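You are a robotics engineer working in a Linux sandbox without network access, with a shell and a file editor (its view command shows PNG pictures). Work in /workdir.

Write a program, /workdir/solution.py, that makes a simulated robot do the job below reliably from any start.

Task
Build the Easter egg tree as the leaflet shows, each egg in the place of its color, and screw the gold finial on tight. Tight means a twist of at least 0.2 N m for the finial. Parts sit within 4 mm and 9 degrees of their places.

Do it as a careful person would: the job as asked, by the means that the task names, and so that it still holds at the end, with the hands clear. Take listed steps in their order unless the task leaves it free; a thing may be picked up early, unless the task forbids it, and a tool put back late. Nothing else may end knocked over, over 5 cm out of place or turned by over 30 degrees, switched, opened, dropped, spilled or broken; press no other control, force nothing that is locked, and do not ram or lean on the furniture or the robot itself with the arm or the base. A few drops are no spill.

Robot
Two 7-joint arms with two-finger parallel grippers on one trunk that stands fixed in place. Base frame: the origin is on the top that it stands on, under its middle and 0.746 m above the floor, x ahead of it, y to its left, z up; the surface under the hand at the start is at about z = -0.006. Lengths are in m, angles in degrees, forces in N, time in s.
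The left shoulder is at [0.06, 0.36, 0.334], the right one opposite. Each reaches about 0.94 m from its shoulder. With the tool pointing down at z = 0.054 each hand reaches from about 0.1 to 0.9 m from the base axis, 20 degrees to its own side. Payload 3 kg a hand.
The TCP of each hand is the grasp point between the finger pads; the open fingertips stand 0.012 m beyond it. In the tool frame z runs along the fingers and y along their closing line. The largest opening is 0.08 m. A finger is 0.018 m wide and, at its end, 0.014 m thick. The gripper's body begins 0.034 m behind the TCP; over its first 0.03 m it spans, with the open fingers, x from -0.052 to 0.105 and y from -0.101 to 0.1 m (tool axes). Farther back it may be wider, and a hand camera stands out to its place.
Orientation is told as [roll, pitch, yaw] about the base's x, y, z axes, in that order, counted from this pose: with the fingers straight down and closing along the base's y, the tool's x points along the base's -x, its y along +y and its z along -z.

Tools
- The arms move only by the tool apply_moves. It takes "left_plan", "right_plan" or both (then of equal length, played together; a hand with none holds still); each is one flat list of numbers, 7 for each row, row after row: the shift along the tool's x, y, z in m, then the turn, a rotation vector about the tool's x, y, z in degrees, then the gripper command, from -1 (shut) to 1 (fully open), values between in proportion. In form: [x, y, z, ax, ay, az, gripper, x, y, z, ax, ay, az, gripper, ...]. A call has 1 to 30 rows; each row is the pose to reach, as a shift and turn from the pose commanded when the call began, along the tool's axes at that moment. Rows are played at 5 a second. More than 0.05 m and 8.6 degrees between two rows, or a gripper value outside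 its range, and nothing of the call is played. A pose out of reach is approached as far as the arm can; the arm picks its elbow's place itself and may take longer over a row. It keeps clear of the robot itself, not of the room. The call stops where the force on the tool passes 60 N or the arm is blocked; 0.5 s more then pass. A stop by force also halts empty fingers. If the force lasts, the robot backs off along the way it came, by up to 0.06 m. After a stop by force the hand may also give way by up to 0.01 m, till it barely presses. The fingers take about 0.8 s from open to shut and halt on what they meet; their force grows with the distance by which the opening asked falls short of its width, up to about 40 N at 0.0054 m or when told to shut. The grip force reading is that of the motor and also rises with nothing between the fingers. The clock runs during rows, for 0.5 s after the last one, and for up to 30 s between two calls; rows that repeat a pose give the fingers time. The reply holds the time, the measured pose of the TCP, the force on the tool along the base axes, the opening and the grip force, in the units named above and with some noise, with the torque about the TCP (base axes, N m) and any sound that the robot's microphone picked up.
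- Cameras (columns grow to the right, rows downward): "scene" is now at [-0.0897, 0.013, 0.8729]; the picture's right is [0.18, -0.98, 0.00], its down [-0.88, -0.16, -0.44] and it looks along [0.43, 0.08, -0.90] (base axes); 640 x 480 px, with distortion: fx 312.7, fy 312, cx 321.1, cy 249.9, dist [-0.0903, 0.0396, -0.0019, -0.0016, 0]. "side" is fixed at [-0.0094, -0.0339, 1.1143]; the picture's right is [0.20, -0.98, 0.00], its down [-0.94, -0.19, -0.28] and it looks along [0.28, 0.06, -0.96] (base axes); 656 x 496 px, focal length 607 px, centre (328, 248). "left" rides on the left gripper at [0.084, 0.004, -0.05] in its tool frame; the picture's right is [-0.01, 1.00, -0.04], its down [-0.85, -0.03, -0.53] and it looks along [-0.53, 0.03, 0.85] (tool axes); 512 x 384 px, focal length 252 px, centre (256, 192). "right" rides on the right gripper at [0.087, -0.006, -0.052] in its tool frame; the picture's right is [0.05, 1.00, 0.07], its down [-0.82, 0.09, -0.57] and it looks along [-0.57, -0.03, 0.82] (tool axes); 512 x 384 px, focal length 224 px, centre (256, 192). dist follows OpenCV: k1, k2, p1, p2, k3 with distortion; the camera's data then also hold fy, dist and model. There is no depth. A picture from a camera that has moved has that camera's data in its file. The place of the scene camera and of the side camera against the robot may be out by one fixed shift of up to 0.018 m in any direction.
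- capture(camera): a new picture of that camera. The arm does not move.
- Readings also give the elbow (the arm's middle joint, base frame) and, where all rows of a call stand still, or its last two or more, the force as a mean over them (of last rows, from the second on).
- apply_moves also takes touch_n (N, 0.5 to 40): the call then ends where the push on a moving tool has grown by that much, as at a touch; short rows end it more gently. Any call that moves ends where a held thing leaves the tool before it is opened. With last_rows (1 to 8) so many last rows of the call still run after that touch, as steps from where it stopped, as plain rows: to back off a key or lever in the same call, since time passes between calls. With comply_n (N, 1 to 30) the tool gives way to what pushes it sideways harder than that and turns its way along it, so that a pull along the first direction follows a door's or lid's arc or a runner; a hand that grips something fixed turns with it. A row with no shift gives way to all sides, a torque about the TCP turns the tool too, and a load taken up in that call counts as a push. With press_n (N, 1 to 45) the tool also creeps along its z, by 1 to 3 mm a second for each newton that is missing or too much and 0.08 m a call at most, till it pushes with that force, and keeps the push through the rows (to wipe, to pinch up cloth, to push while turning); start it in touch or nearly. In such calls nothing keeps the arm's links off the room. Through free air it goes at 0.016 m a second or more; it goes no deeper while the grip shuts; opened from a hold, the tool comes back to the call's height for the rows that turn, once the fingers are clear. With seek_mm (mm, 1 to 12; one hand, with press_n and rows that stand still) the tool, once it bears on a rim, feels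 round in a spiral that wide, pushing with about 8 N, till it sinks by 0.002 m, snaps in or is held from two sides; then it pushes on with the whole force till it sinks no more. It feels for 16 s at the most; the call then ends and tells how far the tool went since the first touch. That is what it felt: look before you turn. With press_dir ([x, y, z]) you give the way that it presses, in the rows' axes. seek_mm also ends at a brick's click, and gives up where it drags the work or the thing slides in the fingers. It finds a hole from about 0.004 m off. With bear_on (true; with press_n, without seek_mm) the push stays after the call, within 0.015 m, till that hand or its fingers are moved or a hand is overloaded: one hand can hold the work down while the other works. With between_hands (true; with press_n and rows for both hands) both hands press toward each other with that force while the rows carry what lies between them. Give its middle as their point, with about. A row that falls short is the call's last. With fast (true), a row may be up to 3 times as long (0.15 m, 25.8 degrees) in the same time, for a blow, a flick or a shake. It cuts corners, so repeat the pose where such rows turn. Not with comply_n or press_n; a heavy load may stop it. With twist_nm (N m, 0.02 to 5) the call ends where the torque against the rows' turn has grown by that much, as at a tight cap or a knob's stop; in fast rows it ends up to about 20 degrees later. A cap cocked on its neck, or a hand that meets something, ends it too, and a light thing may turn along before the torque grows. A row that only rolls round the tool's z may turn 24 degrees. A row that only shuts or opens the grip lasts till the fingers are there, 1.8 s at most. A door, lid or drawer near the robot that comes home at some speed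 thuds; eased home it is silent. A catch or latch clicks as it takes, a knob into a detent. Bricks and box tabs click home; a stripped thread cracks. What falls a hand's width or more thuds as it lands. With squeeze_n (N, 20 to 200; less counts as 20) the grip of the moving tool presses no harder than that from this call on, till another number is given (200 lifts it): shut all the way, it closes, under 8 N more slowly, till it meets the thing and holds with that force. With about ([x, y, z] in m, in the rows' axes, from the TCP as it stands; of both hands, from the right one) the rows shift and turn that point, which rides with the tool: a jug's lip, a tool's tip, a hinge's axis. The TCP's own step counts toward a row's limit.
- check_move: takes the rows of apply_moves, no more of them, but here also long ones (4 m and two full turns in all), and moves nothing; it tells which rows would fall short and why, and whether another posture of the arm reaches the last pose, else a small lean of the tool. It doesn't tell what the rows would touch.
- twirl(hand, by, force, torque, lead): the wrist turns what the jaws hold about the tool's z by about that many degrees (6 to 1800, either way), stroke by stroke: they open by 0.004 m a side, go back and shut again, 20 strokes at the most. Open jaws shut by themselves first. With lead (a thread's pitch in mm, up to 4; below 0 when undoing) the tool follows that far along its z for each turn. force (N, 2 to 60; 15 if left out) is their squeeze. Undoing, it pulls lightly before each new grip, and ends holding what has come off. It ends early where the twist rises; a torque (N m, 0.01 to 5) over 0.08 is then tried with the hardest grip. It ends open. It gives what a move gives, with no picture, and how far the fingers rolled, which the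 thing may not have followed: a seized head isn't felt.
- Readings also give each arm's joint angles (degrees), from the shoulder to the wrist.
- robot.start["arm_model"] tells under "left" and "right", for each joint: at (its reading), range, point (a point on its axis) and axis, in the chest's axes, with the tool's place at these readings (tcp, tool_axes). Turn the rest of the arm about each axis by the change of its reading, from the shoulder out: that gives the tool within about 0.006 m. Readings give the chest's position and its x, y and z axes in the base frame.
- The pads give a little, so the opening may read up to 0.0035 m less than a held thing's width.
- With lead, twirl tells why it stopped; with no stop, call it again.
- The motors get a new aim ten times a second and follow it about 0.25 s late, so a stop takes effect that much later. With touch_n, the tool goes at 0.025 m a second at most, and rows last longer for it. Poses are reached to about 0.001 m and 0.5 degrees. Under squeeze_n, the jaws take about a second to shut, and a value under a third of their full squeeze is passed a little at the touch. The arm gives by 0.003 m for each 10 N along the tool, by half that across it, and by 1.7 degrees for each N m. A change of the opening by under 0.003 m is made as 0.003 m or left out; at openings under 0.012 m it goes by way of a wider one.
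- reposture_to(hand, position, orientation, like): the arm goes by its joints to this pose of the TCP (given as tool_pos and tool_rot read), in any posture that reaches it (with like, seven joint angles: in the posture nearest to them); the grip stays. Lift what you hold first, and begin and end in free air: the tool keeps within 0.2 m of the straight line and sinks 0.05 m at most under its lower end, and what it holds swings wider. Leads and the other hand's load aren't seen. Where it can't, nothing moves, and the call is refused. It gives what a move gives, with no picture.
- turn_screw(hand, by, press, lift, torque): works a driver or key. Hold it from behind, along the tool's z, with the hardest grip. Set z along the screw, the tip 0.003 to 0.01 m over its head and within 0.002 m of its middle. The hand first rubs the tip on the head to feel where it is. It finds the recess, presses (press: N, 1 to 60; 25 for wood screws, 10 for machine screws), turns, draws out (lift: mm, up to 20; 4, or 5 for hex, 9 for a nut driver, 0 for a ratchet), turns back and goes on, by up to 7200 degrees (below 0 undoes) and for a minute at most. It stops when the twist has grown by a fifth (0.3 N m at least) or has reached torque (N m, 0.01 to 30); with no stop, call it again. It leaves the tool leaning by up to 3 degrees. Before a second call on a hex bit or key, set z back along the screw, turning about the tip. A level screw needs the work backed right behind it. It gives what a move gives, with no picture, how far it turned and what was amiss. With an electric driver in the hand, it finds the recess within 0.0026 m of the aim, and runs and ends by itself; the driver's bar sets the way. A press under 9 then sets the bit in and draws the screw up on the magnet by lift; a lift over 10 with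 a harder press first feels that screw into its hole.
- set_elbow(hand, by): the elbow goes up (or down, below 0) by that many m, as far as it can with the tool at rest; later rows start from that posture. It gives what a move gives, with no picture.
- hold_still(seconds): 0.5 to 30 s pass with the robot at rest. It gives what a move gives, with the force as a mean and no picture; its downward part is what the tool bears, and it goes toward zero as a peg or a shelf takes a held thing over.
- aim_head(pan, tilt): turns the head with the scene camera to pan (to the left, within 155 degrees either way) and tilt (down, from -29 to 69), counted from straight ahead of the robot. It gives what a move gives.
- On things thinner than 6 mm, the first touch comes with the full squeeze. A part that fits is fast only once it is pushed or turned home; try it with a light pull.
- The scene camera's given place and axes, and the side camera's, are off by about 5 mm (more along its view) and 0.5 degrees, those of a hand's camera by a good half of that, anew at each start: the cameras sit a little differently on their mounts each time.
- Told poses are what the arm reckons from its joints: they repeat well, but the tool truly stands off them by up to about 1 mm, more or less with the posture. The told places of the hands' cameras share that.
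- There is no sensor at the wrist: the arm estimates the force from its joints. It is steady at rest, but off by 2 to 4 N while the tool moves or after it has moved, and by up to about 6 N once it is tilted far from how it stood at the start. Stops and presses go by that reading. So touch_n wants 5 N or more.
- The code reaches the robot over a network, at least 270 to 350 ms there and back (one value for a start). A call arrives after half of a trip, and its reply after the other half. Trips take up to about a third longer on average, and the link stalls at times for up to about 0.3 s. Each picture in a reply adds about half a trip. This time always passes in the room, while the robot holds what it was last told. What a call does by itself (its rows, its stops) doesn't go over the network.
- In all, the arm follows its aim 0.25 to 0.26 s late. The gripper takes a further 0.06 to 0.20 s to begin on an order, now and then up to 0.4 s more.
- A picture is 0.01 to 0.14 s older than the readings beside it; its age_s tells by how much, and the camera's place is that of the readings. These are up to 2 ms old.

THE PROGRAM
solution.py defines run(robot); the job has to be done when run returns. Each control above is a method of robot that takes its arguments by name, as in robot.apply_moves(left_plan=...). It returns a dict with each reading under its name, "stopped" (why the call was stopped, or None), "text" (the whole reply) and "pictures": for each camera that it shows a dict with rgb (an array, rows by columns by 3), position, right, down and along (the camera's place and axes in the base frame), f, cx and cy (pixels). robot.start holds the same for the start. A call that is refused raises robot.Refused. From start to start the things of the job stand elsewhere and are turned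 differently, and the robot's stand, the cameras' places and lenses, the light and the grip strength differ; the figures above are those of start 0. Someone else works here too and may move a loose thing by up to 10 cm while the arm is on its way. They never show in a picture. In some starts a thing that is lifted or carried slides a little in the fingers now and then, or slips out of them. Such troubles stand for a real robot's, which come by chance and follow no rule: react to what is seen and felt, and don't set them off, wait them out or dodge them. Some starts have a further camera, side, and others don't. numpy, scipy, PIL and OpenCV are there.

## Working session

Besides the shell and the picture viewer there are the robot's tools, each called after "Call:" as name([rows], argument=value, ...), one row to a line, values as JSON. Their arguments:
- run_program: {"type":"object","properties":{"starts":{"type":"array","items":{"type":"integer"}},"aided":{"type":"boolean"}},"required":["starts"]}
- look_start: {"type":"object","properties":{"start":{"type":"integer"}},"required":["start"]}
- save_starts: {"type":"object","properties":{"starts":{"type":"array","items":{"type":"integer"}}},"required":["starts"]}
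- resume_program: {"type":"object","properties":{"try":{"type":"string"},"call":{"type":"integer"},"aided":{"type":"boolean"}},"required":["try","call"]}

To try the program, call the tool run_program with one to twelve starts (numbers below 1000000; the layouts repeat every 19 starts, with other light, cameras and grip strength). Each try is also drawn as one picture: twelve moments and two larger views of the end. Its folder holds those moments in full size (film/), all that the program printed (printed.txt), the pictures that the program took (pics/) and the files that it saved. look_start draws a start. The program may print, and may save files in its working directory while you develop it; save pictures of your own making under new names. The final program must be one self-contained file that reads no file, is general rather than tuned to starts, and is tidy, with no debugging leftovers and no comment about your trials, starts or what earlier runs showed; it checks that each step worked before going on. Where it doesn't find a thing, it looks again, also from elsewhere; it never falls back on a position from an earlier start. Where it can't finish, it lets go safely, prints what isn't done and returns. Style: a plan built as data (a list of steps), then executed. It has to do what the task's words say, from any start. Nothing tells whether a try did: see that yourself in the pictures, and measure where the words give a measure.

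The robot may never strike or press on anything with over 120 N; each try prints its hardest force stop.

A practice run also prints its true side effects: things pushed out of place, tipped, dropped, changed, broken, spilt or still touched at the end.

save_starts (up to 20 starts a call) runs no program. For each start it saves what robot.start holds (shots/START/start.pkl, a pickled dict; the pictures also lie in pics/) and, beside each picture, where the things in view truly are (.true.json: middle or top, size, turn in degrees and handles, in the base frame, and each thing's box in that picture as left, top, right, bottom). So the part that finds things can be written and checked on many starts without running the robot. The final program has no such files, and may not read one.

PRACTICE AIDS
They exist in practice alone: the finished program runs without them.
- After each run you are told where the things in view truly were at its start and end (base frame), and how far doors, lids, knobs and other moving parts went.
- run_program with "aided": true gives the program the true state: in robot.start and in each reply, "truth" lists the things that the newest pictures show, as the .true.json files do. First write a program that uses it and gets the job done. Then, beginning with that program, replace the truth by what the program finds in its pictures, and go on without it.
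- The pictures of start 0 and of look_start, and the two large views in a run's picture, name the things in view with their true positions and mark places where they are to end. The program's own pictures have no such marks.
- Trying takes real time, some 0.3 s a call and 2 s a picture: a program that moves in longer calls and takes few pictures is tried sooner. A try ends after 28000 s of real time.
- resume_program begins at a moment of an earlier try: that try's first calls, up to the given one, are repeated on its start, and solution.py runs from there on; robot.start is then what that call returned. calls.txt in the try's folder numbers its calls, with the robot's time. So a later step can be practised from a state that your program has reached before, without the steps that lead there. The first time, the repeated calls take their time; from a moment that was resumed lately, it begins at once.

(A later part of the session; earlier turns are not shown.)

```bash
        thing.pose, thing.state = place @ Pose(turn(EZ, yaw)), "built"
        return True

    def confirm(self, step, pictures=()):
        """Whether a step's part is in its place, by these pictures or else by more. If not, the part is lost."""
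        if not (self.sits(step, pictures) or self.sits(step, self.measure_tree())):
            step.thing.state = "lost"
        return step.thing.state == "built"

    # -- the actions

    def clear_ground(self, _):
        """Moves away what the growing tree would cover or put out of reach."""
        tree = np.vstack([placed(self.bench.stand.pose @ step.seat, step.parts[0].shape.balls) for step in self.plan if step.seat])
        shade = Obstacles(balls=[tree * (1, 1, 0, 1)])
        for thing in self.bench.having("loose"):
            gap = shade.gap(thing.pose.p[None] * (1, 1, 0))[0]
            if thing.kind != "branch" and thing.state == "loose" and gap < 0.12:
                self.planner.reserved = tree
                later = self.planner.to_take(thing)
                self.planner.reserved = NO_BALLS
                if gap < 0.04 or not later or later[0] > 2.5:
                    self.handler.set_aside(thing)

    def mount(self, step, goal, sight, slack):
        self.handler.fetch(step.parts, goal)
        step.thing = self.handler.thing
        return self.handler.lower(goal, sight, slack, tries=7)

    def leave(self, step, way):
        self.handler.let_go(way, "lost")
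        step.thing.pose, step.thing.state = self.place(step), "built"
        if not self.confirm(step, [self.eyes.capture(way.arm)]):
            raise Trouble(f"the {step.thing.name} is not seen in its place")

    def over_post(self, step, height):
        """A Goal on the post at this height, and a sight for it."""
        def sight(pictures):
            self.sight_post(pictures)
            return self.bench.stand.pose @ Pose(step.seat.R, height * EZ)

        rise = self.bench.kit.stand.top + step.parts[0].shape.foot + 5 * MM - height
        return Goal(sight([]), rise, on_tree=True), sight

    def thread_branch(self, step):
        self.leave(step, self.mount(step, *self.over_post(step, step.seat.p[2]), slack=4 * MM))

    def thread_bead(self, step):
        """The bead is led down the post as far as the hand's palm allows, and slides the rest."""
        height = max(step.seat.p[2], self.bench.kit.stand.top - 28 * MM)
        self.leave(step, self.mount(step, *self.over_post(step, height), slack=5 * MM))

    def set_egg(self, step):
        def sight(pictures):
            if not self.sight_branch(step.on.thing, pictures):
                print("The peg is hard to make out.")
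            return self.place(step)

        goal = Goal(self.place(step), Kit.PEG * self.bench.kit.mm + 4 * MM, on_tree=True)
        self.leave(step, self.mount(step, goal, sight, slack=3 * MM))

    def screw_on(self, step):
        finial = step.parts[0]
        goal, sight = self.over_post(step, step.seat.p[2] + 5 * self.bench.kit.mm)
        way = self.mount(step, goal, sight, slack=2.5 * MM)
        try:
            with self.tree_held(way.arm.other):
                self.twist(way.arm, step)
        finally:
            self.handler.let_go(way, "lost")
        finial.pose, finial.state = self.place(step), "built"
        if not self.confirm(step):
            raise Trouble("the finial is not seen down on the top bead")

    @contextmanager
    def tree_held(self, arm):
        """Holds the tree by the end of a low branch, so that it does not turn with the finial."""
        turner, way = arm.other, None
        turner.staying, turner.load = True, np.vstack([ball_ring(0.085, z, 0.032, 18) for z in (-0.062, -0.12)])
        try:
            branches = [thing for thing in self.bench.having("built") if thing.kind == "branch"][:2]
            ways = [(*found, branch) for branch in branches if (found := self.planner.to_take(branch, arms=[arm]))]
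            if not ways:
                raise Trouble("the other hand cannot reach the tree to hold it")
            _, way, branch = min(ways, key=lambda entry: entry[0])
            arm.open_to(way.opening)
            arm.travel(way.posture)
            before = branch.pose
            self.sight_branch(branch, [self.eyes.capture(arm)], 2)
            path = [branch.pose @ before.inv @ pose for pose in way.path]
            try:
                if arm.feel(path[1], touch=8) or arm.feel(path[2], touch=8):
                    raise Trouble("the other hand met something on its way to the tree")
                arm.trim(path[2])
                arm.shut(30)
                if abs(arm.width - way.width) > 5 * MM:
                    raise Trouble("the other hand did not close on the branch")
                yield
            finally:
                arm.open_to(way.opening)
                arm.move(path[1], path[0], step=0.014)
                arm.park()
        finally:
            turner.staying, turner.load = False, NO_BALLS

    def twist(self, arm, step):
        """Turns the finial till the twist has twice risen to the tightening torque."""
        stops = 0
        for _ in range(7):
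            arm.twirl(by=90 if stops else 720, force=20, torque=self.TWIST, lead=self.LEAD)
            stops = stops + 1 if "rose to the torque" in arm.reply["text"] else 0
            if stops == 2:
                return
        raise Trouble("the finial does not come tight")

    def inspect(self, _):
        """A last look at every part; an egg that is not in its place is set again."""
        pictures = self.measure_tree()
        for step in self.plan:
            if step.done and step.thing and self.sits(step, pictures) is False and not self.confirm(step):
                step.done = False
                if step.action is Builder.set_egg:
                    self.attempt(step)


def make_plan(kit, layout):
    """The steps in the leaflet's order. The layout gives each branch's heading on the sheet and its eggs' colours."""
    def seat(height, yaw=0.0, out=0.0):
        return Pose(turn(EZ, yaw), (height * EZ + out * level(yaw)) * kit.mm)

    beads = [Thing("bead", kit.bead, WOOD) for _ in layout]
    eggs = [Thing(colour_name(colour) + " egg", kit.egg, colour) for _, colours in layout for colour in colours]
    frame, trimming = [], []
    for tier, (size, shape, (drawn, colours)) in enumerate(zip(("longest", "long", "short", "shortest"), kit.branches, layout)):
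        yaw, top = drawn - 90, Kit.COLLAR + tier * Kit.PITCH + Kit.BAR
        branch = Step(f"thread on the {size} branch", Builder.thread_branch, [Thing(size + " branch", shape, WHITE)],
                      seat(top - Kit.BAR / 2, yaw))
        frame += [branch, Step(f"thread a bead on the {size} branch", Builder.thread_bead, beads, seat(top + kit.bead.foot / kit.mm))]
        for end, colour in zip((0, 180), colours):
            trimming.append(Step(f"set the {colour_name(colour)} egg on the {size} branch", Builder.set_egg,
                                 [egg for egg in eggs if hue_gap(egg.colour, colour) < 20],
                                 seat(top + kit.egg.foot / kit.mm, yaw + end, Kit.PEG_RADII[tier]), on=branch))
    finial = Step("screw the finial on tight", Builder.screw_on, [Thing("finial", kit.finial, GOLD)],
                  seat(Kit.COLLAR + len(layout) * Kit.PITCH + kit.finial.foot / kit.mm))
    return [Step("clear the ground round the stand", Builder.clear_ground), *frame, finial, *trimming,
            Step("look the tree over", Builder.inspect)]


def run(robot):
    builder = Builder(robot)
    try:
        builder.prepare()
        builder.carry_out()
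    except Trouble as trouble:
        print(f"Cannot go on: {trouble}.")
    builder.finish()
''')
s=open('src/p1_arm.py').read()
i=s.index('    def can_follow'); j=s.index('def shortest_path')
s=s[:i]+'''    def twirl(self, **options):
        try:
            self.read(self.robot.twirl(hand=self.side, **options))
        except self.robot.Refused as refusal:
            raise Trouble(f"the {self.side} hand would not turn: {refusal}") from None
        self.aim, self.grip = self.tool, self.width


'''+s[j:]
open('src/p1_arm.py','w').write(s)
s=open('src/p0_head.py').read()
s=s.replace("import itertools\n","import itertools\nfrom contextlib import contextmanager\n")
open('src/p0_head.py','w').write(s)
E
cat > dev/debug.py <<'E'

# ---- development wrapper
import builtins,traceback
_run=run; _print=builtins.print; SPY=[None]; BUILD=[None]
def print(*a): _print(*a); log('PRINT',*a)
def _f(v,k=1000,n=1): return np.round(np.asarray(v)*k,n).tolist()
def true_of(t):
    if t.pose is None or not SPY[0].truth: return ''
    c=t.pose((0,0,(t.shape.top-t.shape.foot)/2)); U=[u for u in SPY[0].truth if t.kind in u['name'] and (t.kind in('bead','stand') or u['name'].split()[0]==t.name.split()[0])]
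    if not U: return ''
    u=min(U,key=lambda u:length(c-u['centre'])); return 'ERR %s tilt %.0f/%s'%(_f(c-u['centre']),angle_between(t.pose.z,EZ),u['tilt'])+(' yaw %.1f/%s'%(heading(t.pose.x),u['yaw']) if t.kind=='branch' else '')
def hook(cls,name,after,before=None):
    old=getattr(cls,name)
    def new(s,*a,**k):
        t0=time.time(); b=before and before(s,*a,**k); r=old(s,*a,**k); after(s,a,k,r,time.time()-t0,b); return r
    setattr(cls,name,new)
def state(B):
    tag=SPY[0].n
    keep=[(o,o.robot) for o in [B,B.eyes,*B.arms]]
    for o,_ in keep: o.robot=None
    import types
    class P(pickle.Pickler):
        def persistent_id(s,o):
            if isinstance(o,(type,types.FunctionType)) and getattr(o,'__module__',None)==Builder.__module__: return o.__qualname__
    try: P(open('state_%d.pkl'%tag,'wb')).dump(B)
    except Exception as e: log('no state',e)
    for o,r in keep: o.robot=r
def load_state(path):
    class U(pickle.Unpickler):
        def persistent_load(s,n): return eval(n,globals())
    return U(open(path,'rb')).load()
def _step(s,step):
    BUILD[0]=s; SPY[0].tag=step.text; log('==== STEP',step.text,'call',SPY[0].n); state(s)
hook(Builder,'attempt',lambda s,a,k,r,t,b:log('==== done' if r else '==== FAILED',a[0].text,'%.0fs'%t,true_of(a[0].thing) if a[0].thing else ''),_step)
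hook(Builder,'prepare',lambda s,a,k,r,t,b:[log('scale',s.bench.kit.scale,'stand',_f(s.bench.stand.pose.p),heading(s.bench.mat.x),'%.0fs'%t)]+[log('  ',x.name,x.state,x.pose and _f(x.pose.p),true_of(x)) for x in s.bench.things])
hook(Finder,'fit',lambda s,a,k,r,t,b:(len(a)<4 or r.support>0.3) and len(a[1]) and log('    fit',a[0].name,'sup %.2f n %d'%(r.support,r.count),'d',_f(r.pose.p-b.p),'%.1f'%r.pose.angle_to(b)),lambda s,*a,**k:a[3] if len(a)>3 else a[0].pose)
hook(Finder,'in_hand',lambda s,a,k,r,t,b:log('    in hand',r,'sup %.2f'%LAST[0].support,'d',_f((a[0].pose.p-b.p)@a[2].R),_f(rotvec(a[0].pose.R@b.R.T)@a[2].R,57.3),true_of(a[0]),'%.1fs'%t),lambda s,*a:a[0].pose)
hook(Finder,'find_lost',lambda s,a,k,r,t,b:log('  find_lost',r,'%.1fs'%t,[(x.name,x.state,x.pose and _f(x.pose.p),true_of(x)) for x in b][:3]),lambda s,*a:s.bench.having('lost'))
hook(Planner,'to_take',lambda s,a,k,r,t,b:log('  to_take',a[0].name,'ghost' if len(a)>2 else '',r and (round(float(r[0]),2),r[1].arm.side,_f(r[1].path[-1].p),'tilt %.0f'%np.degrees(np.arcsin(r[1].path[-1].x[2]))),'%.1fs'%t))
hook(Handler,'approach',lambda s,a,k,r,t,b:log('  seat',_f(r[1].p),'goal',_f(a[0].pose.p)))
hook(Builder,'sits',lambda s,a,k,r,t,b:log('  sits',a[0].thing.name,r))
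LAST=[None]; _fit=fit
def fit(*a,**k):
    LAST[0]=_fit(*a,**k); return LAST[0]
RESUME=None
def run(robot):
    robot=SPY[0]=Spy(robot); t0=time.time()
    try:
        if RESUME:
            B=load_state(RESUME); robot.n=int(RESUME.split('_')[-1][:-4])
            for o in [B,B.eyes,*B.arms]: o.robot=robot
            B.plan,full=[s for s in B.plan],B.plan
            for step in full:
                if not step.done and not B.attempt(step) and step.action not in (Builder.clear_ground,Builder.set_egg): break
            B.finish()
        else: _run(robot)
        B=BUILD[0]
        if B and robot.truth:
            robot.capture(camera='scene')
            for s in B.plan:
                if s.thing: log('FINAL',s.text,s.thing.state,true_of(s.thing))
    except Exception: log(traceback.format_exc()); raise
    finally:
        pickle.dump(dict(start=robot.start,shots=robot.shots),open('shots.pkl','wb')); print('wall %.0f robot %.0f calls %d'%(time.time()-t0,robot.wall,robot.n))
E
cat > dev/build.sh <<'E'
#!/bin/sh
cd /workdir
join() { for f in "$@"; do cat $f; done; }
python - "$@" <<'P'
import glob,sys,re
text='\n\n\n'.join(open(f).read().strip('\n') for f in sorted(glob.glob('src/p*.py')))+'\n'
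if len(sys.argv)>1:
    text+=open('dev/spy.py').read()+open('dev/debug.py').read()
    if len(sys.argv)>2: text=text.replace('RESUME=None','RESUME=%r'%('/workdir/'+sys.argv[2]))
open('solution.py','w').write(text); compile(text,'solution.py','exec'); print(len(text.split('\n')),'lines')
P
E
chmod +x dev/build.sh; dev/build.sh debug; python -m pyflakes solution.py 2>&1 | head; df -h /workdir | tail -1
```

```text
2205 lines
python3.13: No module named pyflakes
/dev/vda        252G  1.9G   80G   3% /
```

```bash
cd /workdir && ls && wc -l src/*.py dev/*.py && cat dev/build.sh && cat src/p0_head.py src/p1_arm.py
```

```text
dev
pics
runs
shots
solution.py
src
start0
view
   133 src/p0_head.py
   492 src/p1_arm.py
   166 src/p2_picture.py
   152 src/p3_shapes.py
   130 src/p4_fit.py
   264 src/p5_bench.py
   172 src/p6_eyes.py
   324 src/p7_hands.py
   282 src/p8_job.py
    60 dev/base0.py
    51 dev/cal0.py
    18 dev/collect.py
    64 dev/debug.py
    34 dev/dims.py
    62 dev/exp1.py
    36 dev/exp2.py
    12 dev/exp3.py
    13 dev/exp4.py
     8 dev/exp5.py
    20 dev/exp6.py
    40 dev/explib.py
    14 dev/mont.py
    49 dev/off.py
    26 dev/reach.py
    22 dev/spy.py
    19 dev/t1.py
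    24 dev/t2.py
    43 dev/t3.py
    27 dev/t4.py
    12 dev/t5.py
     9 dev/t6.py
    22 dev/t7.py
    27 dev/util.py
  2827 total
#!/bin/sh
cd /workdir
join() { for f in "$@"; do cat $f; done; }
python - "$@" <<'P'
import glob,sys,re
text='\n\n\n'.join(open(f).read().strip('\n') for f in sorted(glob.glob('src/p*.py')))+'\n'
if len(sys.argv)>1:
    text+=open('dev/spy.py').read()+open('dev/debug.py').read()
    if len(sys.argv)>2: text=text.replace('RESUME=None','RESUME=%r'%('/workdir/'+sys.argv[2]))
open('solution.py','w').write(text); compile(text,'solution.py','exec'); print(len(text.split('\n')),'lines')
P
"""Builds the Easter egg tree that the leaflet shows."""
import itertools
from contextlib import contextmanager
from dataclasses import dataclass, field

import cv2
import numpy as np
from scipy.interpolate import CubicSpline
from scipy.optimize import least_squares, linear_sum_assignment
from scipy.sparse.csgraph import dijkstra
from scipy.spatial.transform import Rotation

MM = 0.001
EX, EY, EZ = np.eye(3)
SIDES = ("left", "right")


class Trouble(Exception):
    """A step did not work as it was meant to."""


# ---------------------------------------------------------------- geometry

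def unit(v):
    v = np.asarray(v, float)
    return v / (np.linalg.norm(v, axis=-1, keepdims=True) + 1e-12)


def length(v):
    return np.linalg.norm(v, axis=-1)


def turn(axis, degrees):
    return Rotation.from_rotvec(unit(axis) * np.radians(degrees)).as_matrix()


def rotvec(matrix):
    return Rotation.from_matrix(matrix).as_rotvec()


def angle_between(a, b):
    return float(np.degrees(np.arccos(np.clip(unit(a) @ unit(b), -1, 1))))


def swing(a, b):
    """The smallest rotation that takes direction a to direction b."""
    axis = np.cross(a, b)
    if length(axis) < 1e-9:
        axis = np.cross(a, EX if abs(unit(a)[0]) < 0.9 else EY)
    return turn(axis, angle_between(a, b))


def heading(v):
    return float(np.degrees(np.arctan2(v[1], v[0])))


def level(degrees):
    """The horizontal direction with this heading."""
    return turn(EZ, degrees)[:, 0]


def wrap(degrees, period=360.0):
    return (degrees + period / 2) % period - period / 2


class Pose:
    """A rigid placement: the axes as the columns of R, and the origin p."""

    def __init__(self, R=None, p=(0, 0, 0)):
        self.R = np.eye(3) if R is None else np.asarray(R, float)
        self.p = np.array(p, float)

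    def __matmul__(self, other):
        return Pose(self.R @ other.R, self.R @ other.p + self.p)

    def __call__(self, points):
        return np.asarray(points, float) @ self.R.T + self.p

    def local(self, points):
        return (np.asarray(points, float) - self.p) @ self.R

    def shifted(self, by):
        return Pose(self.R, self.p + by)

    def nudged(self, six):
        """Shifted and turned along its own axes (m, then radians)."""
        return self @ Pose(Rotation.from_rotvec(six[3:6]).as_matrix(), six[:3])

    def turned_about(self, point, rotation):
        return Pose(rotation @ self.R, point + rotation @ (self.p - point))

    def angle_to(self, other):
        return float(np.degrees(length(rotvec(self.R.T @ other.R))))

    def toward(self, other, share):
        step = self.inv @ other
        return self.nudged(np.r_[step.p, rotvec(step.R)] * share)

    @property
    def inv(self):
        return Pose(self.R.T, -self.R.T @ self.p)

    @property
    def x(self):
        return self.R[:, 0]

    @property
    def y(self):
        return self.R[:, 1]

    @property
    def z(self):
        return self.R[:, 2]


DOWN = np.diag([-1.0, 1.0, -1.0])


def tool_axes(yaw, tilt=0.0):
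    """Fingers down, the camera looking along yaw; a positive tilt raises the camera."""
    return turn(EZ, yaw) @ turn(EY, tilt) @ DOWN


def told_tool(reply, side):
    angles = reply[side + "_tool_rot"]
    return Pose(Rotation.from_euler("xyz", angles, degrees=True).as_matrix() @ DOWN, reply[side + "_tool_pos"])


def told_camera(data):
    axes = np.stack([data["right"], data["down"], data["along"]], 1)
    return Pose(Rotation.from_matrix(axes).as_matrix(), data["position"])


# ---------------------------------------------------------------- obstacles

def chain(a, b, radius, spacing=None):
    """Balls (x, y, z, radius) strung from a to b."""
    a, b = np.asarray(a, float), np.asarray(b, float)
    count = int(np.ceil(length(b - a) / (spacing or radius))) + 1
    return np.c_[np.linspace(a, b, count), np.full(count, radius)]


def placed(pose, balls):
    return np.c_[pose(balls[:, :3]), balls[:, 3]]


class Box:
    def __init__(self, low, high, pose=None):
        low, high = np.minimum(low, high), np.maximum(low, high)
        self.pose = (pose or Pose()) @ Pose(p=(low + high) / 2)
        self.half = (high - low) / 2

    def distance(self, points):
        over = np.abs(self.pose.local(points)) - self.half
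        return length(np.maximum(over, 0)) + np.minimum(over.max(-1), 0)

    def corners(self):
        return self.pose(np.array(list(itertools.product((-1, 1), repeat=3))) * self.half)


NO_BALLS = np.zeros((0, 4))


class Obstacles:
    def __init__(self, boxes=(), balls=()):
        self.boxes = list(boxes)
        self.balls = np.vstack([NO_BALLS, *balls])

    def __add__(self, other):
        return Obstacles(self.boxes + other.boxes, [self.balls, other.balls])

    def near(self, points, reach):
        flat = points.reshape(-1, 3)
        span = reach + self.balls[:, 3:]
        return self.balls[((self.balls[:, :3] > flat.min(0) - span) & (self.balls[:, :3] < flat.max(0) + span)).all(1)]

    def box_gap(self, points):
        return np.min([box.distance(points) for box in self.boxes] + [np.ones(points.shape[:-1])], axis=0)

    def gap(self, points, reach=0.15):
        """Distance of each point from the nearest obstacle."""
        gap, balls = self.box_gap(points), self.near(points, reach)
        if len(balls):
            flat, centres = points.reshape(-1, 3), balls[:, :3]
            square = (flat ** 2).sum(1)[:, None] + (centres ** 2).sum(1) - 2 * flat @ centres.T
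            gap = np.minimum(gap, (np.sqrt(np.maximum(square, 0)) - balls[:, 3]).min(1).reshape(gap.shape))
        return gap


# ---------------------------------------------------------------- the robot's shape

def about(axis, angles):
    """Rotations about the y (1) or z (2) axis, one for each angle."""
    i, j = (2, 0) if axis == 1 else (0, 1)
    R = np.zeros((len(angles), 3, 3))
    R[:, axis, axis] = 1
    R[:, i, i] = R[:, j, j] = np.cos(angles)
    R[:, j, i] = np.sin(angles)
    R[:, i, j] = -R[:, j, i]
    return R


class Linkage:
    """One arm's kinematics and bulk. The left arm is the right one's mirror image."""

    CAPSULES = (  # link, one end, other end, radius; in the axes of the link
        (0, (0, -0.075, 0), (0, 0.075, 0), 0.058),
        (1, (0, 0, 0.05), (0, 0, 0.27), 0.062),
        (2, (0, -0.056, 0), (0, 0.056, 0), 0.058),
        (2, (-0.05, -0.03, 0.04), (-0.0825, 0, 0.17), 0.06),
        (3, (0, 0.04, -0.2), (0, 0.085, -0.12), 0.042),
        (3, (0, 0.088, -0.09), (0, 0.085, -0.04), 0.046),
        (3, (0, 0, 0), (0, 0.08, 0), 0.053),
        (4, (-0.088, 0, -0.038), (-0.088, 0, 0.07), 0.048),
    )
    WRIST_BALLS = 7

    def __init__(self, start, side):
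        model = start["arm_model"][side]
        points = np.array(model["point"])
        self.mirror = np.diag([1.0, 1.0 if side == "right" else -1.0, 1.0])
        self.low, self.high = np.radians(model["range"]).T
        self.shoulder = points[0] + start["chest position"]
        self.upper = length(points[2] - points[1])
        self.crank = length(points[3] - points[2])
        self.fore = np.sqrt(length(points[4] - points[3]) ** 2 - self.crank ** 2)
        reach = np.array(model["tcp"]) - points[4]
        along = abs(reach @ unit(model["axis"][6]))
        self.wrist_to_tool = np.array([-np.sqrt(reach @ reach - along ** 2), 0, along])
        self.bulk = [(link, chain(a, b, radius, 0.045)) for link, a, b, radius in self.CAPSULES]
        self.radii = np.concatenate([balls[:, 3] for _, balls in self.bulk])
        foot = self.shoulder * [1, 1, 0]
        self.column = np.vstack([chain(foot, self.shoulder, 0.062, 0.03), chain(foot, foot + 0.06 * EZ, 0.076, 0.03),
                                 chain(foot + [-0.04, 0, 0.03], foot + [-0.08, 0, 0.03], 0.095)])

    def links(self, q):
        """Axes and origins of the links and the tool, for the right arm and from its shoulder."""
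        q = np.atleast_2d(q)
        zero = np.zeros((len(q), 3))
        first = about(2, q[:, 0])
        upper = first @ about(1, q[:, 1]) @ about(2, q[:, 2])
        elbow = upper @ [self.crank, 0, self.upper]
        lower = upper @ about(1, q[:, 3])
        wrist = elbow + lower @ [-self.crank, 0, self.fore]
        fore = lower @ about(2, q[:, 4])
        last = fore @ about(1, q[:, 5])
        return [(first, zero), (upper, zero), (lower, elbow), (fore, wrist), (last, wrist),
                (last @ about(2, q[:, 6]), wrist + last @ self.wrist_to_tool)]

    def tools(self, q):
        R, p = self.links(q)[-1]
        return self.mirror @ R @ self.mirror, p @ self.mirror + self.shoulder

    def tool(self, q):
        R, p = self.tools(q)
        return Pose(R[0], p[0])

    def centres(self, q):
        links = self.links(q)
        found = [links[k][1][:, None] + balls[:, :3] @ links[k][0].transpose(0, 2, 1) for k, balls in self.bulk]
        return np.concatenate(found, 1) @ self.mirror + self.shoulder

    def slack(self, q):
        """Degrees left to the nearest joint limit."""
        return np.degrees(np.minimum(q - self.low, self.high - q).min(-1))

    def solutions(self, pose):
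        """All postures that reach a pose, sampled along the last joint."""
        q7 = np.tile(np.arange(self.low[6], self.high[6], np.radians(0.75)), 2)
        last = self.mirror @ pose.R @ self.mirror @ about(2, -q7)
        wrist = (pose.p - self.shoulder) @ self.mirror - last @ self.wrist_to_tool
        a, b = np.hypot(self.upper, self.crank), np.hypot(self.fore, self.crank)
        with np.errstate(invalid="ignore", divide="ignore"):
            q4 = np.arccos(((wrist ** 2).sum(1) - a * a - b * b) / (2 * a * b))
            q4 += np.arctan2(self.crank, self.upper) + np.arctan2(self.crank, self.fore)
            u = -(about(1, -q4) @ [self.crank, 0, self.upper] + [-self.crank, 0, self.fore])
            v = -np.einsum("nji,nj->ni", last, wrist)
            spread = np.arccos(u[:, 2] / np.hypot(v[:, 0], v[:, 2])) * np.repeat([1, -1], len(q7) // 2)
        q6 = wrap(np.arctan2(-v[:, 0], v[:, 2]) + spread, 2 * np.pi)
        q5 = np.arctan2(0, u[:, 0]) - np.arctan2(v[:, 1], v[:, 0] * np.cos(q6) + v[:, 2] * np.sin(q6))
        upper = last @ about(1, -q6) @ about(2, -q5) @ about(1, -q4)
        found = []
        for sign in (1, -1):
            q1 = np.arctan2(sign * upper[:, 1, 2], sign * upper[:, 0, 2])
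            q2 = sign * np.arccos(np.clip(upper[:, 2, 2], -1, 1))
            q3 = np.arctan2(sign * upper[:, 2, 1], -sign * upper[:, 2, 0])
            found.append(np.stack([q1, q2, q3, q4, wrap(q5, 2 * np.pi), q6, q7], 1))
        q = np.vstack(found)
        q = q[np.isfinite(q).all(1)]
        return q[self.slack(q) > 1.5]

    def follow(self, q, pose):
        """The postures that least joint motion leads to from each q, and whether they get there."""
        R, p = self.mirror @ pose.R @ self.mirror, (pose.p - self.shoulder) @ self.mirror
        for _ in range(4):
            first, upper, lower, fore, last, tool = self.links(q)
            error = np.c_[p - tool[1], 0.5 * np.cross(tool[0], R[None], axis=1).sum(2)]
            axes = np.stack([first[0][..., 2], first[0][..., 1], upper[0][..., 2], lower[0][..., 1],
                             fore[0][..., 2], fore[0][..., 1], last[0][..., 2]], 1)
            pivots = np.stack([first[1]] * 3 + [lower[1], fore[1], fore[1], tool[1]], 1)
            JT = np.concatenate([np.cross(axes, tool[1][:, None] - pivots), axes], 2)
            q = q + (JT @ np.linalg.solve(JT.transpose(0, 2, 1) @ JT + 1e-5 * np.eye(6), error[..., None]))[..., 0]
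        return q, np.abs(error).max(1) < 1e-3


class Hand:
    """The gripper with its camera, as boxes in the tool's axes."""

    def __init__(self, camera, side):
        root, cube = np.array([0.022, 0, -0.088]), camera([0, 0, -0.014])
        grip_side = 1 if side == "right" else -1
        self.body = [
            Box((-0.022, -0.103, -0.1), (0.022, 0.103, -0.034)),
            Box((-0.053, -0.019, -0.082), (-0.02, 0.019, -0.044)),
            Box((-0.034, -0.034, -0.11), (0.034, 0.034, -0.08)),
            Box((-0.026, 0, -0.15), (0.026, 0.1 * grip_side, -0.1)),
            Box((-0.016, -0.016, -0.03), (0.016, 0.016, 0.001), camera),
            Box((-0.007, -0.007, 0), (0.007, 0.007, length(cube - root)), Pose(swing(EZ, cube - root), root)),
        ]
        self.balls = np.vstack([chain((0, -0.08, -0.065), (0, 0.08, -0.065), 0.045), chain((-0.035, 0, -0.062), cube, 0.028),
                                chain((0, -0.04, -0.01), (0, 0.04, -0.01), 0.03)])

    @staticmethod
    def fingers(opening):
        shapes = ((0.009, 0, 0.0145, -0.007, 0.012), (0.009, 0.003, 0.02, -0.017, -0.007),
                  (0.0105, 0.009, 0.028, -0.034, -0.017))
        return [Box((-wide, sign * (opening / 2 + inner), back), (wide, sign * (opening / 2 + outer), front))
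                for wide, inner, outer, back, front in shapes for sign in (-1, 1)]

    @staticmethod
    def gap(boxes, R, p, obstacles, reach):
        """Clearance of these boxes at each of the tool's poses."""
        corners = np.vstack([box.corners() for box in boxes])
        gap = obstacles.box_gap(p[:, None] + corners @ R.transpose(0, 2, 1)).min(1)
        balls = obstacles.near(p, reach)
        offsets = balls[:, :3] - p[:, None]
        pose, ball = np.nonzero(length(offsets) - balls[:, 3] < reach)
        if len(pose):
            local = np.einsum("nj,nji->ni", offsets[pose, ball], R[pose])
            np.minimum.at(gap, pose, np.min([box.distance(local) for box in boxes], axis=0) - balls[ball, 3])
        return gap

    def body_gap(self, R, p, obstacles):
        return self.gap(self.body, R, p, obstacles, 0.21)

    def finger_gap(self, R, p, obstacles, opening):
        return self.gap(self.fingers(opening), R, p, obstacles, 0.12)


def stacked(poses):
    return np.array([pose.R for pose in poses]), np.array([pose.p for pose in poses])


def densify(poses, step=0.02, degrees=8.0):
    dense = [poses[0]]
    for a, b in zip(poses, poses[1:]):
        count = max(1, int(np.ceil(max(length(b.p - a.p) / step, a.angle_to(b) / degrees))))
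        dense += [a.toward(b, k / count) for k in range(1, count + 1)]
    return dense


# ---------------------------------------------------------------- one arm in motion

FULL_OPENING = 0.08
TRUNK = np.vstack([chain((0, 0, -0.01), (0, 0, 0.03), 0.054, 0.01), chain((-0.01, 0, 0.05), (-0.01, 0, 0.3), 0.05, 0.02),
                   chain((-0.02, 0, 0.3), (-0.12, 0, 0.9), 0.06, 0.04)])


class Arm:
    """Plans one arm's ways clear of the room, and plays them."""

    def __init__(self, robot, side):
        self.robot, self.side, self.sign = robot, side, 1 if side == "left" else -1
        self.linkage = Linkage(robot.start, side)
        self.told_mount = told_tool(robot.start, side).inv @ told_camera(robot.start["pictures"][side])
        self.mount = self.told_mount
        self.hand = Hand(self.mount, side)
        self.other = None
        self.surroundings = Obstacles
        self.load = NO_BALLS
        self.rest = np.radians([-8 if side == "left" else 6, -30, 0, 148, 0, 62, 0])
        self.parked = self.staying = False
        self.read(robot.start)
        self.aim = self.tool
        self.grip = self.width

    # -- readings

    def read(self, reply):
        self.reply = reply
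        self.tool = told_tool(reply, self.side)
        self.q = np.radians(reply[self.side + "_joint angles"])
        self.width = reply[self.side + "_grip_width"]
        self.force = np.array(reply[self.side + "_contact_force"])

    def bulk(self):
        """Balls round the arm where it is to be while the other one works."""
        q = self.q if self.staying else self.rest
        return np.vstack([np.c_[self.linkage.centres(q)[0], self.linkage.radii], self.linkage.column,
                          placed(self.linkage.tool(q), np.vstack([self.hand.balls, self.load]))])

    # -- planning

    def robot_obstacles(self):
        return Obstacles(balls=[TRUNK, self.other.bulk() + [0, 0, 0, 0.015]])

    def arm_gap(self, q, obstacles):
        centres, radii, last = self.linkage.centres(q), self.linkage.radii, -Linkage.WRIST_BALLS
        gap = ((obstacles + self.robot_obstacles()).gap(centres) - radii).min(1)
        own = Obstacles(balls=[self.linkage.column]).gap(centres[:, last:]) - radii[last:]
        return np.minimum(gap, own.min(1) + 0.015)

    def hand_gaps(self, R, p, obstacles, opening, load=NO_BALLS):
        """Clearances of the hand's body, its fingers and its load, at each of the tool's poses."""
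        obstacles = obstacles + self.robot_obstacles() + Obstacles(balls=[self.linkage.column])
        carried = np.ones(len(p))
        if len(load):
            carried = (obstacles.gap(p[:, None] + load[:, :3] @ R.transpose(0, 2, 1), 0.06) - load[:, 3]).min(1)
        return np.c_[self.hand.body_gap(R, p, obstacles), self.hand.finger_gap(R, p, obstacles, opening), carried]

    def awkwardness(self, q):
        degrees = np.degrees(q)
        cramped = np.maximum(0, 1 - self.linkage.slack(q) / 12) + np.maximum(0, degrees[:, 5] - 125) / 8
        twisted = (degrees[:, 2] / 90) ** 2 + (degrees[:, 4] / 140) ** 2 + ((degrees[:, 0] - 25) / 150) ** 2
        return 2 * cramped + twisted + 0.1 * np.abs(q - self.q).max(1)

    def postures(self, pose, count=8):
        """A varied handful of the least awkward postures for a pose."""
        q = self.linkage.solutions(pose)
        q = q[np.argsort(self.awkwardness(q))]
        chosen = []
        while len(q) and len(chosen) < count:
            chosen.append(q[0])
            q = q[np.abs(q - q[0]).max(1) > np.radians(20)]
        return np.array(chosen).reshape(-1, 7)

    def posture_for(self, poses, obstacles):
        """(cost, posture at the first pose) from which the arm can go through all poses, or None."""
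        first = self.postures(poses[0])
        if not len(first):
            return None
        q, fine, trail = first, np.ones(len(first), bool), [first]
        for pose in densify(poses, 0.05, 15)[1:]:
            q, arrived = self.linkage.follow(q, pose)
            fine &= arrived & (self.linkage.slack(q) > 1.5)
            trail.append(q)
        if not fine.any():
            return None
        trail = np.array(trail)[:, fine]
        gap = self.arm_gap(trail.reshape(-1, 7), obstacles).reshape(len(trail), -1).min(0)
        cost = self.awkwardness(trail.reshape(-1, 7)).reshape(len(trail), -1).max(0) + np.maximum(0, 0.05 - gap) * 40
        cost[gap < 0.012] = np.inf
        best = np.argmin(cost)
        return (cost[best], trail[0, best]) if np.isfinite(cost[best]) else None

    def gaps(self, q, obstacles):
        """Clearances of the arm, the hand's body, the fingers and the load, in each posture."""
        hand = self.hand_gaps(*self.linkage.tools(q), obstacles, self.width, self.load)
        return np.c_[self.arm_gap(q, obstacles), hand]

    def stopovers(self, goal, wide):
        """Postures above and between the present one and the goal."""
        random, found = np.random.default_rng(wide), []
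        for share in (0, 0.25, 0.5, 0.75, 1):
            q = self.q + share * (goal - self.q)
            pose = self.linkage.tool(q)
            shifts = [(0, 0, 0.05), (0, 0, 0.12), (-0.07, 0, 0.05), (0.06, 0, 0.1), (-0.09, 0, -0.04), (0, 0, 0.29 - pose.p[2])]
            shifts += list(random.uniform((-0.15, -0.2, 0.1 - pose.p[2]), (0.15, 0.2, 0.36 - pose.p[2]), (6 * wide, 3)))
            for shift in shifts:
                options = self.linkage.solutions(pose.shifted(shift))
                if len(options):
                    found.append(options[np.argmin(length(options - q))])
            for swung in (5, 25, 45)[:3 * wide]:
                found.append(np.r_[np.radians([swung, -25, 0, 143, 0, 62]), q[6]])
        return found

    def route(self, goal, obstacles):
        """Postures to pass through, by straight moves of the joints, to get to the goal."""
        wanted = np.array([0.03, 0.022, 0.022, 0.018])
        ends = np.array([self.q, goal])
        at_ends = np.minimum(self.gaps(ends, obstacles) - 2 * MM, wanted)

        def clear(q):
            away = np.abs(q[:, None] - ends).max(2)
            needed = np.minimum(wanted, (at_ends + 0.03 * away[..., None]).min(1))
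            return (self.gaps(q, obstacles) >= needed).all(1)

        def passable(a, b):
            q = np.linspace(a, b, int(np.abs(b - a) @ [28, 28, 24, 24, 10, 12, 7]) + 3)
            return clear(q[2::5]).all() and clear(q).all()

        if passable(*ends):
            return [goal]
        for wide in range(3):
            extra = np.array(self.stopovers(goal, wide)).reshape(-1, 7)
            nodes = np.vstack([ends, extra[clear(extra)]]) if len(extra) else ends
            places = self.linkage.tools(nodes)[1]
            cost = np.abs(nodes[:, None] - nodes).max(2) + 3 * length(places[:, None] - places) + 0.3
            proven = set()
            for _ in range(60 + 60 * wide):
                path = shortest_path(cost)
                if path is None:
                    break
                for edge in zip(path, path[1:]):
                    if edge not in proven and not passable(nodes[edge[0]], nodes[edge[1]]):
                        cost[edge] = cost[edge[::-1]] = np.inf
                        break
                    proven.add(edge)
                else:
                    return list(nodes[path[1:]])
        raise Trouble(f"no clear way for the {self.side} arm")

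    # -- moving

    def travel(self, goal):
        """Goes to a posture through free air; the other arm makes room first."""
        if not self.other.staying:
            self.other.park()
        self.parked = False
        for q in self.route(goal, self.surroundings()):
            self.sweep_to(q)

    def park(self):
        if not self.parked:
            stayed, self.other.staying = self.other.staying, True
            try:
                self.travel(self.rest)
            finally:
                self.other.staying = stayed
            self.parked = True

    def sweep_to(self, goal, depth=0):
        """One straight move of the joints, halved where the robot would stray from it or refuse it."""
        places = self.linkage.tools(np.linspace(self.q, goal, 15))[1]
        strays = length(places - np.linspace(places[0], places[-1], 15)).max() > 0.13
        dips = places[:, 2].min() < places[[0, -1], 2].min() - 0.03
        if depth >= 3 or not (strays or dips):
            pose = self.linkage.tool(goal)
            angles = Rotation.from_matrix(pose.R @ DOWN).as_euler("xyz", degrees=True)
            try:
                self.read(self.robot.reposture_to(hand=self.side, position=pose.p.tolist(), orientation=angles.tolist(),
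                                                  like=np.degrees(goal).tolist()))
                return self.arrive(pose)
            except self.robot.Refused as refusal:
                if depth >= 3:
                    raise Trouble(f"the {self.side} arm would not go: {refusal}") from None
        for part in ((self.q + goal) / 2, goal):
            self.sweep_to(part, depth + 1)

    def arrive(self, pose):
        self.check_load()
        if self.reply["stopped"] or length(self.tool.p - pose.p) > 4 * MM or self.tool.angle_to(pose) > 2:
            self.aim = self.tool
            raise Trouble(f"the {self.side} arm did not arrive: {self.reply['stopped'] or 'it fell short'}")
        self.aim = pose

    def play(self, poses, **options):
        """Plays one row for each pose; tells whether the call was stopped."""
        command = float(np.clip(2 * self.grip / FULL_OPENING - 1, -1, 1))
        for k in range(0, len(poses), 30):
            steps = [self.aim.inv @ pose for pose in poses[k:k + 30]]
            rows = np.concatenate([[*step.p, *np.degrees(rotvec(step.R)), command] for step in steps])
            try:
                self.read(self.robot.apply_moves(**{self.side + "_plan": rows.tolist()}, **options))
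            except self.robot.Refused as refusal:
                raise Trouble(f"the {self.side} arm would not move: {refusal}") from None
            self.aim = self.tool if self.reply["stopped"] else poses[k:k + 30][-1]
            self.check_load()
            if self.reply["stopped"]:
                return True
        return False

    def check_load(self):
        if len(self.load) and self.width < 7 * MM:
            self.load, self.aim = NO_BALLS, self.tool
            raise Trouble(f"the part has left the {self.side} hand")

    def move(self, *poses, step=0.03):
        """Straight moves of the tool through free air."""
        self.play(densify([self.aim, *poses], step)[1:])
        self.arrive(poses[-1])

    def trim(self, pose):
        """Makes up for what the tool is still short of a pose."""
        for _ in range(2):
            if length(pose.p - self.tool.p) > 0.35 * MM or self.tool.angle_to(pose) > 0.6:
                self.play([self.aim @ self.tool.inv @ pose])

    def feel(self, goal, touch=6.0, step=0.005):
        """A slow straight move that ends at a touch; tells whether it did. A touch counts when it repeats."""
        for attempt in range(5):
            before = self.tool.p
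            if not self.play(densify([self.aim, goal], step, 3)[1:], touch_n=touch):
                return False
            if attempt and length(self.tool.p - before) < 1.2 * MM:
                break
        return True

    def open_to(self, width):
        self.grip = width
        self.play([self.aim])

    def shut(self, squeeze):
        self.grip = 0.0
        self.play([self.aim], squeeze_n=squeeze)

    def twirl(self, **options):
        try:
            self.read(self.robot.twirl(hand=self.side, **options))
        except self.robot.Refused as refusal:
            raise Trouble(f"the {self.side} hand would not turn: {refusal}") from None
        self.aim, self.grip = self.tool, self.width


def shortest_path(cost):
    """The cheapest way from node 0 to node 1, or None."""
    _, before = dijkstra(np.where(np.isfinite(cost), cost, 0), indices=0, return_predecessors=True)
    if before[1] < 0:
        return None
    path = [1]
    while path[0] != 0:
        path.insert(0, int(before[path[0]]))
    return path
```

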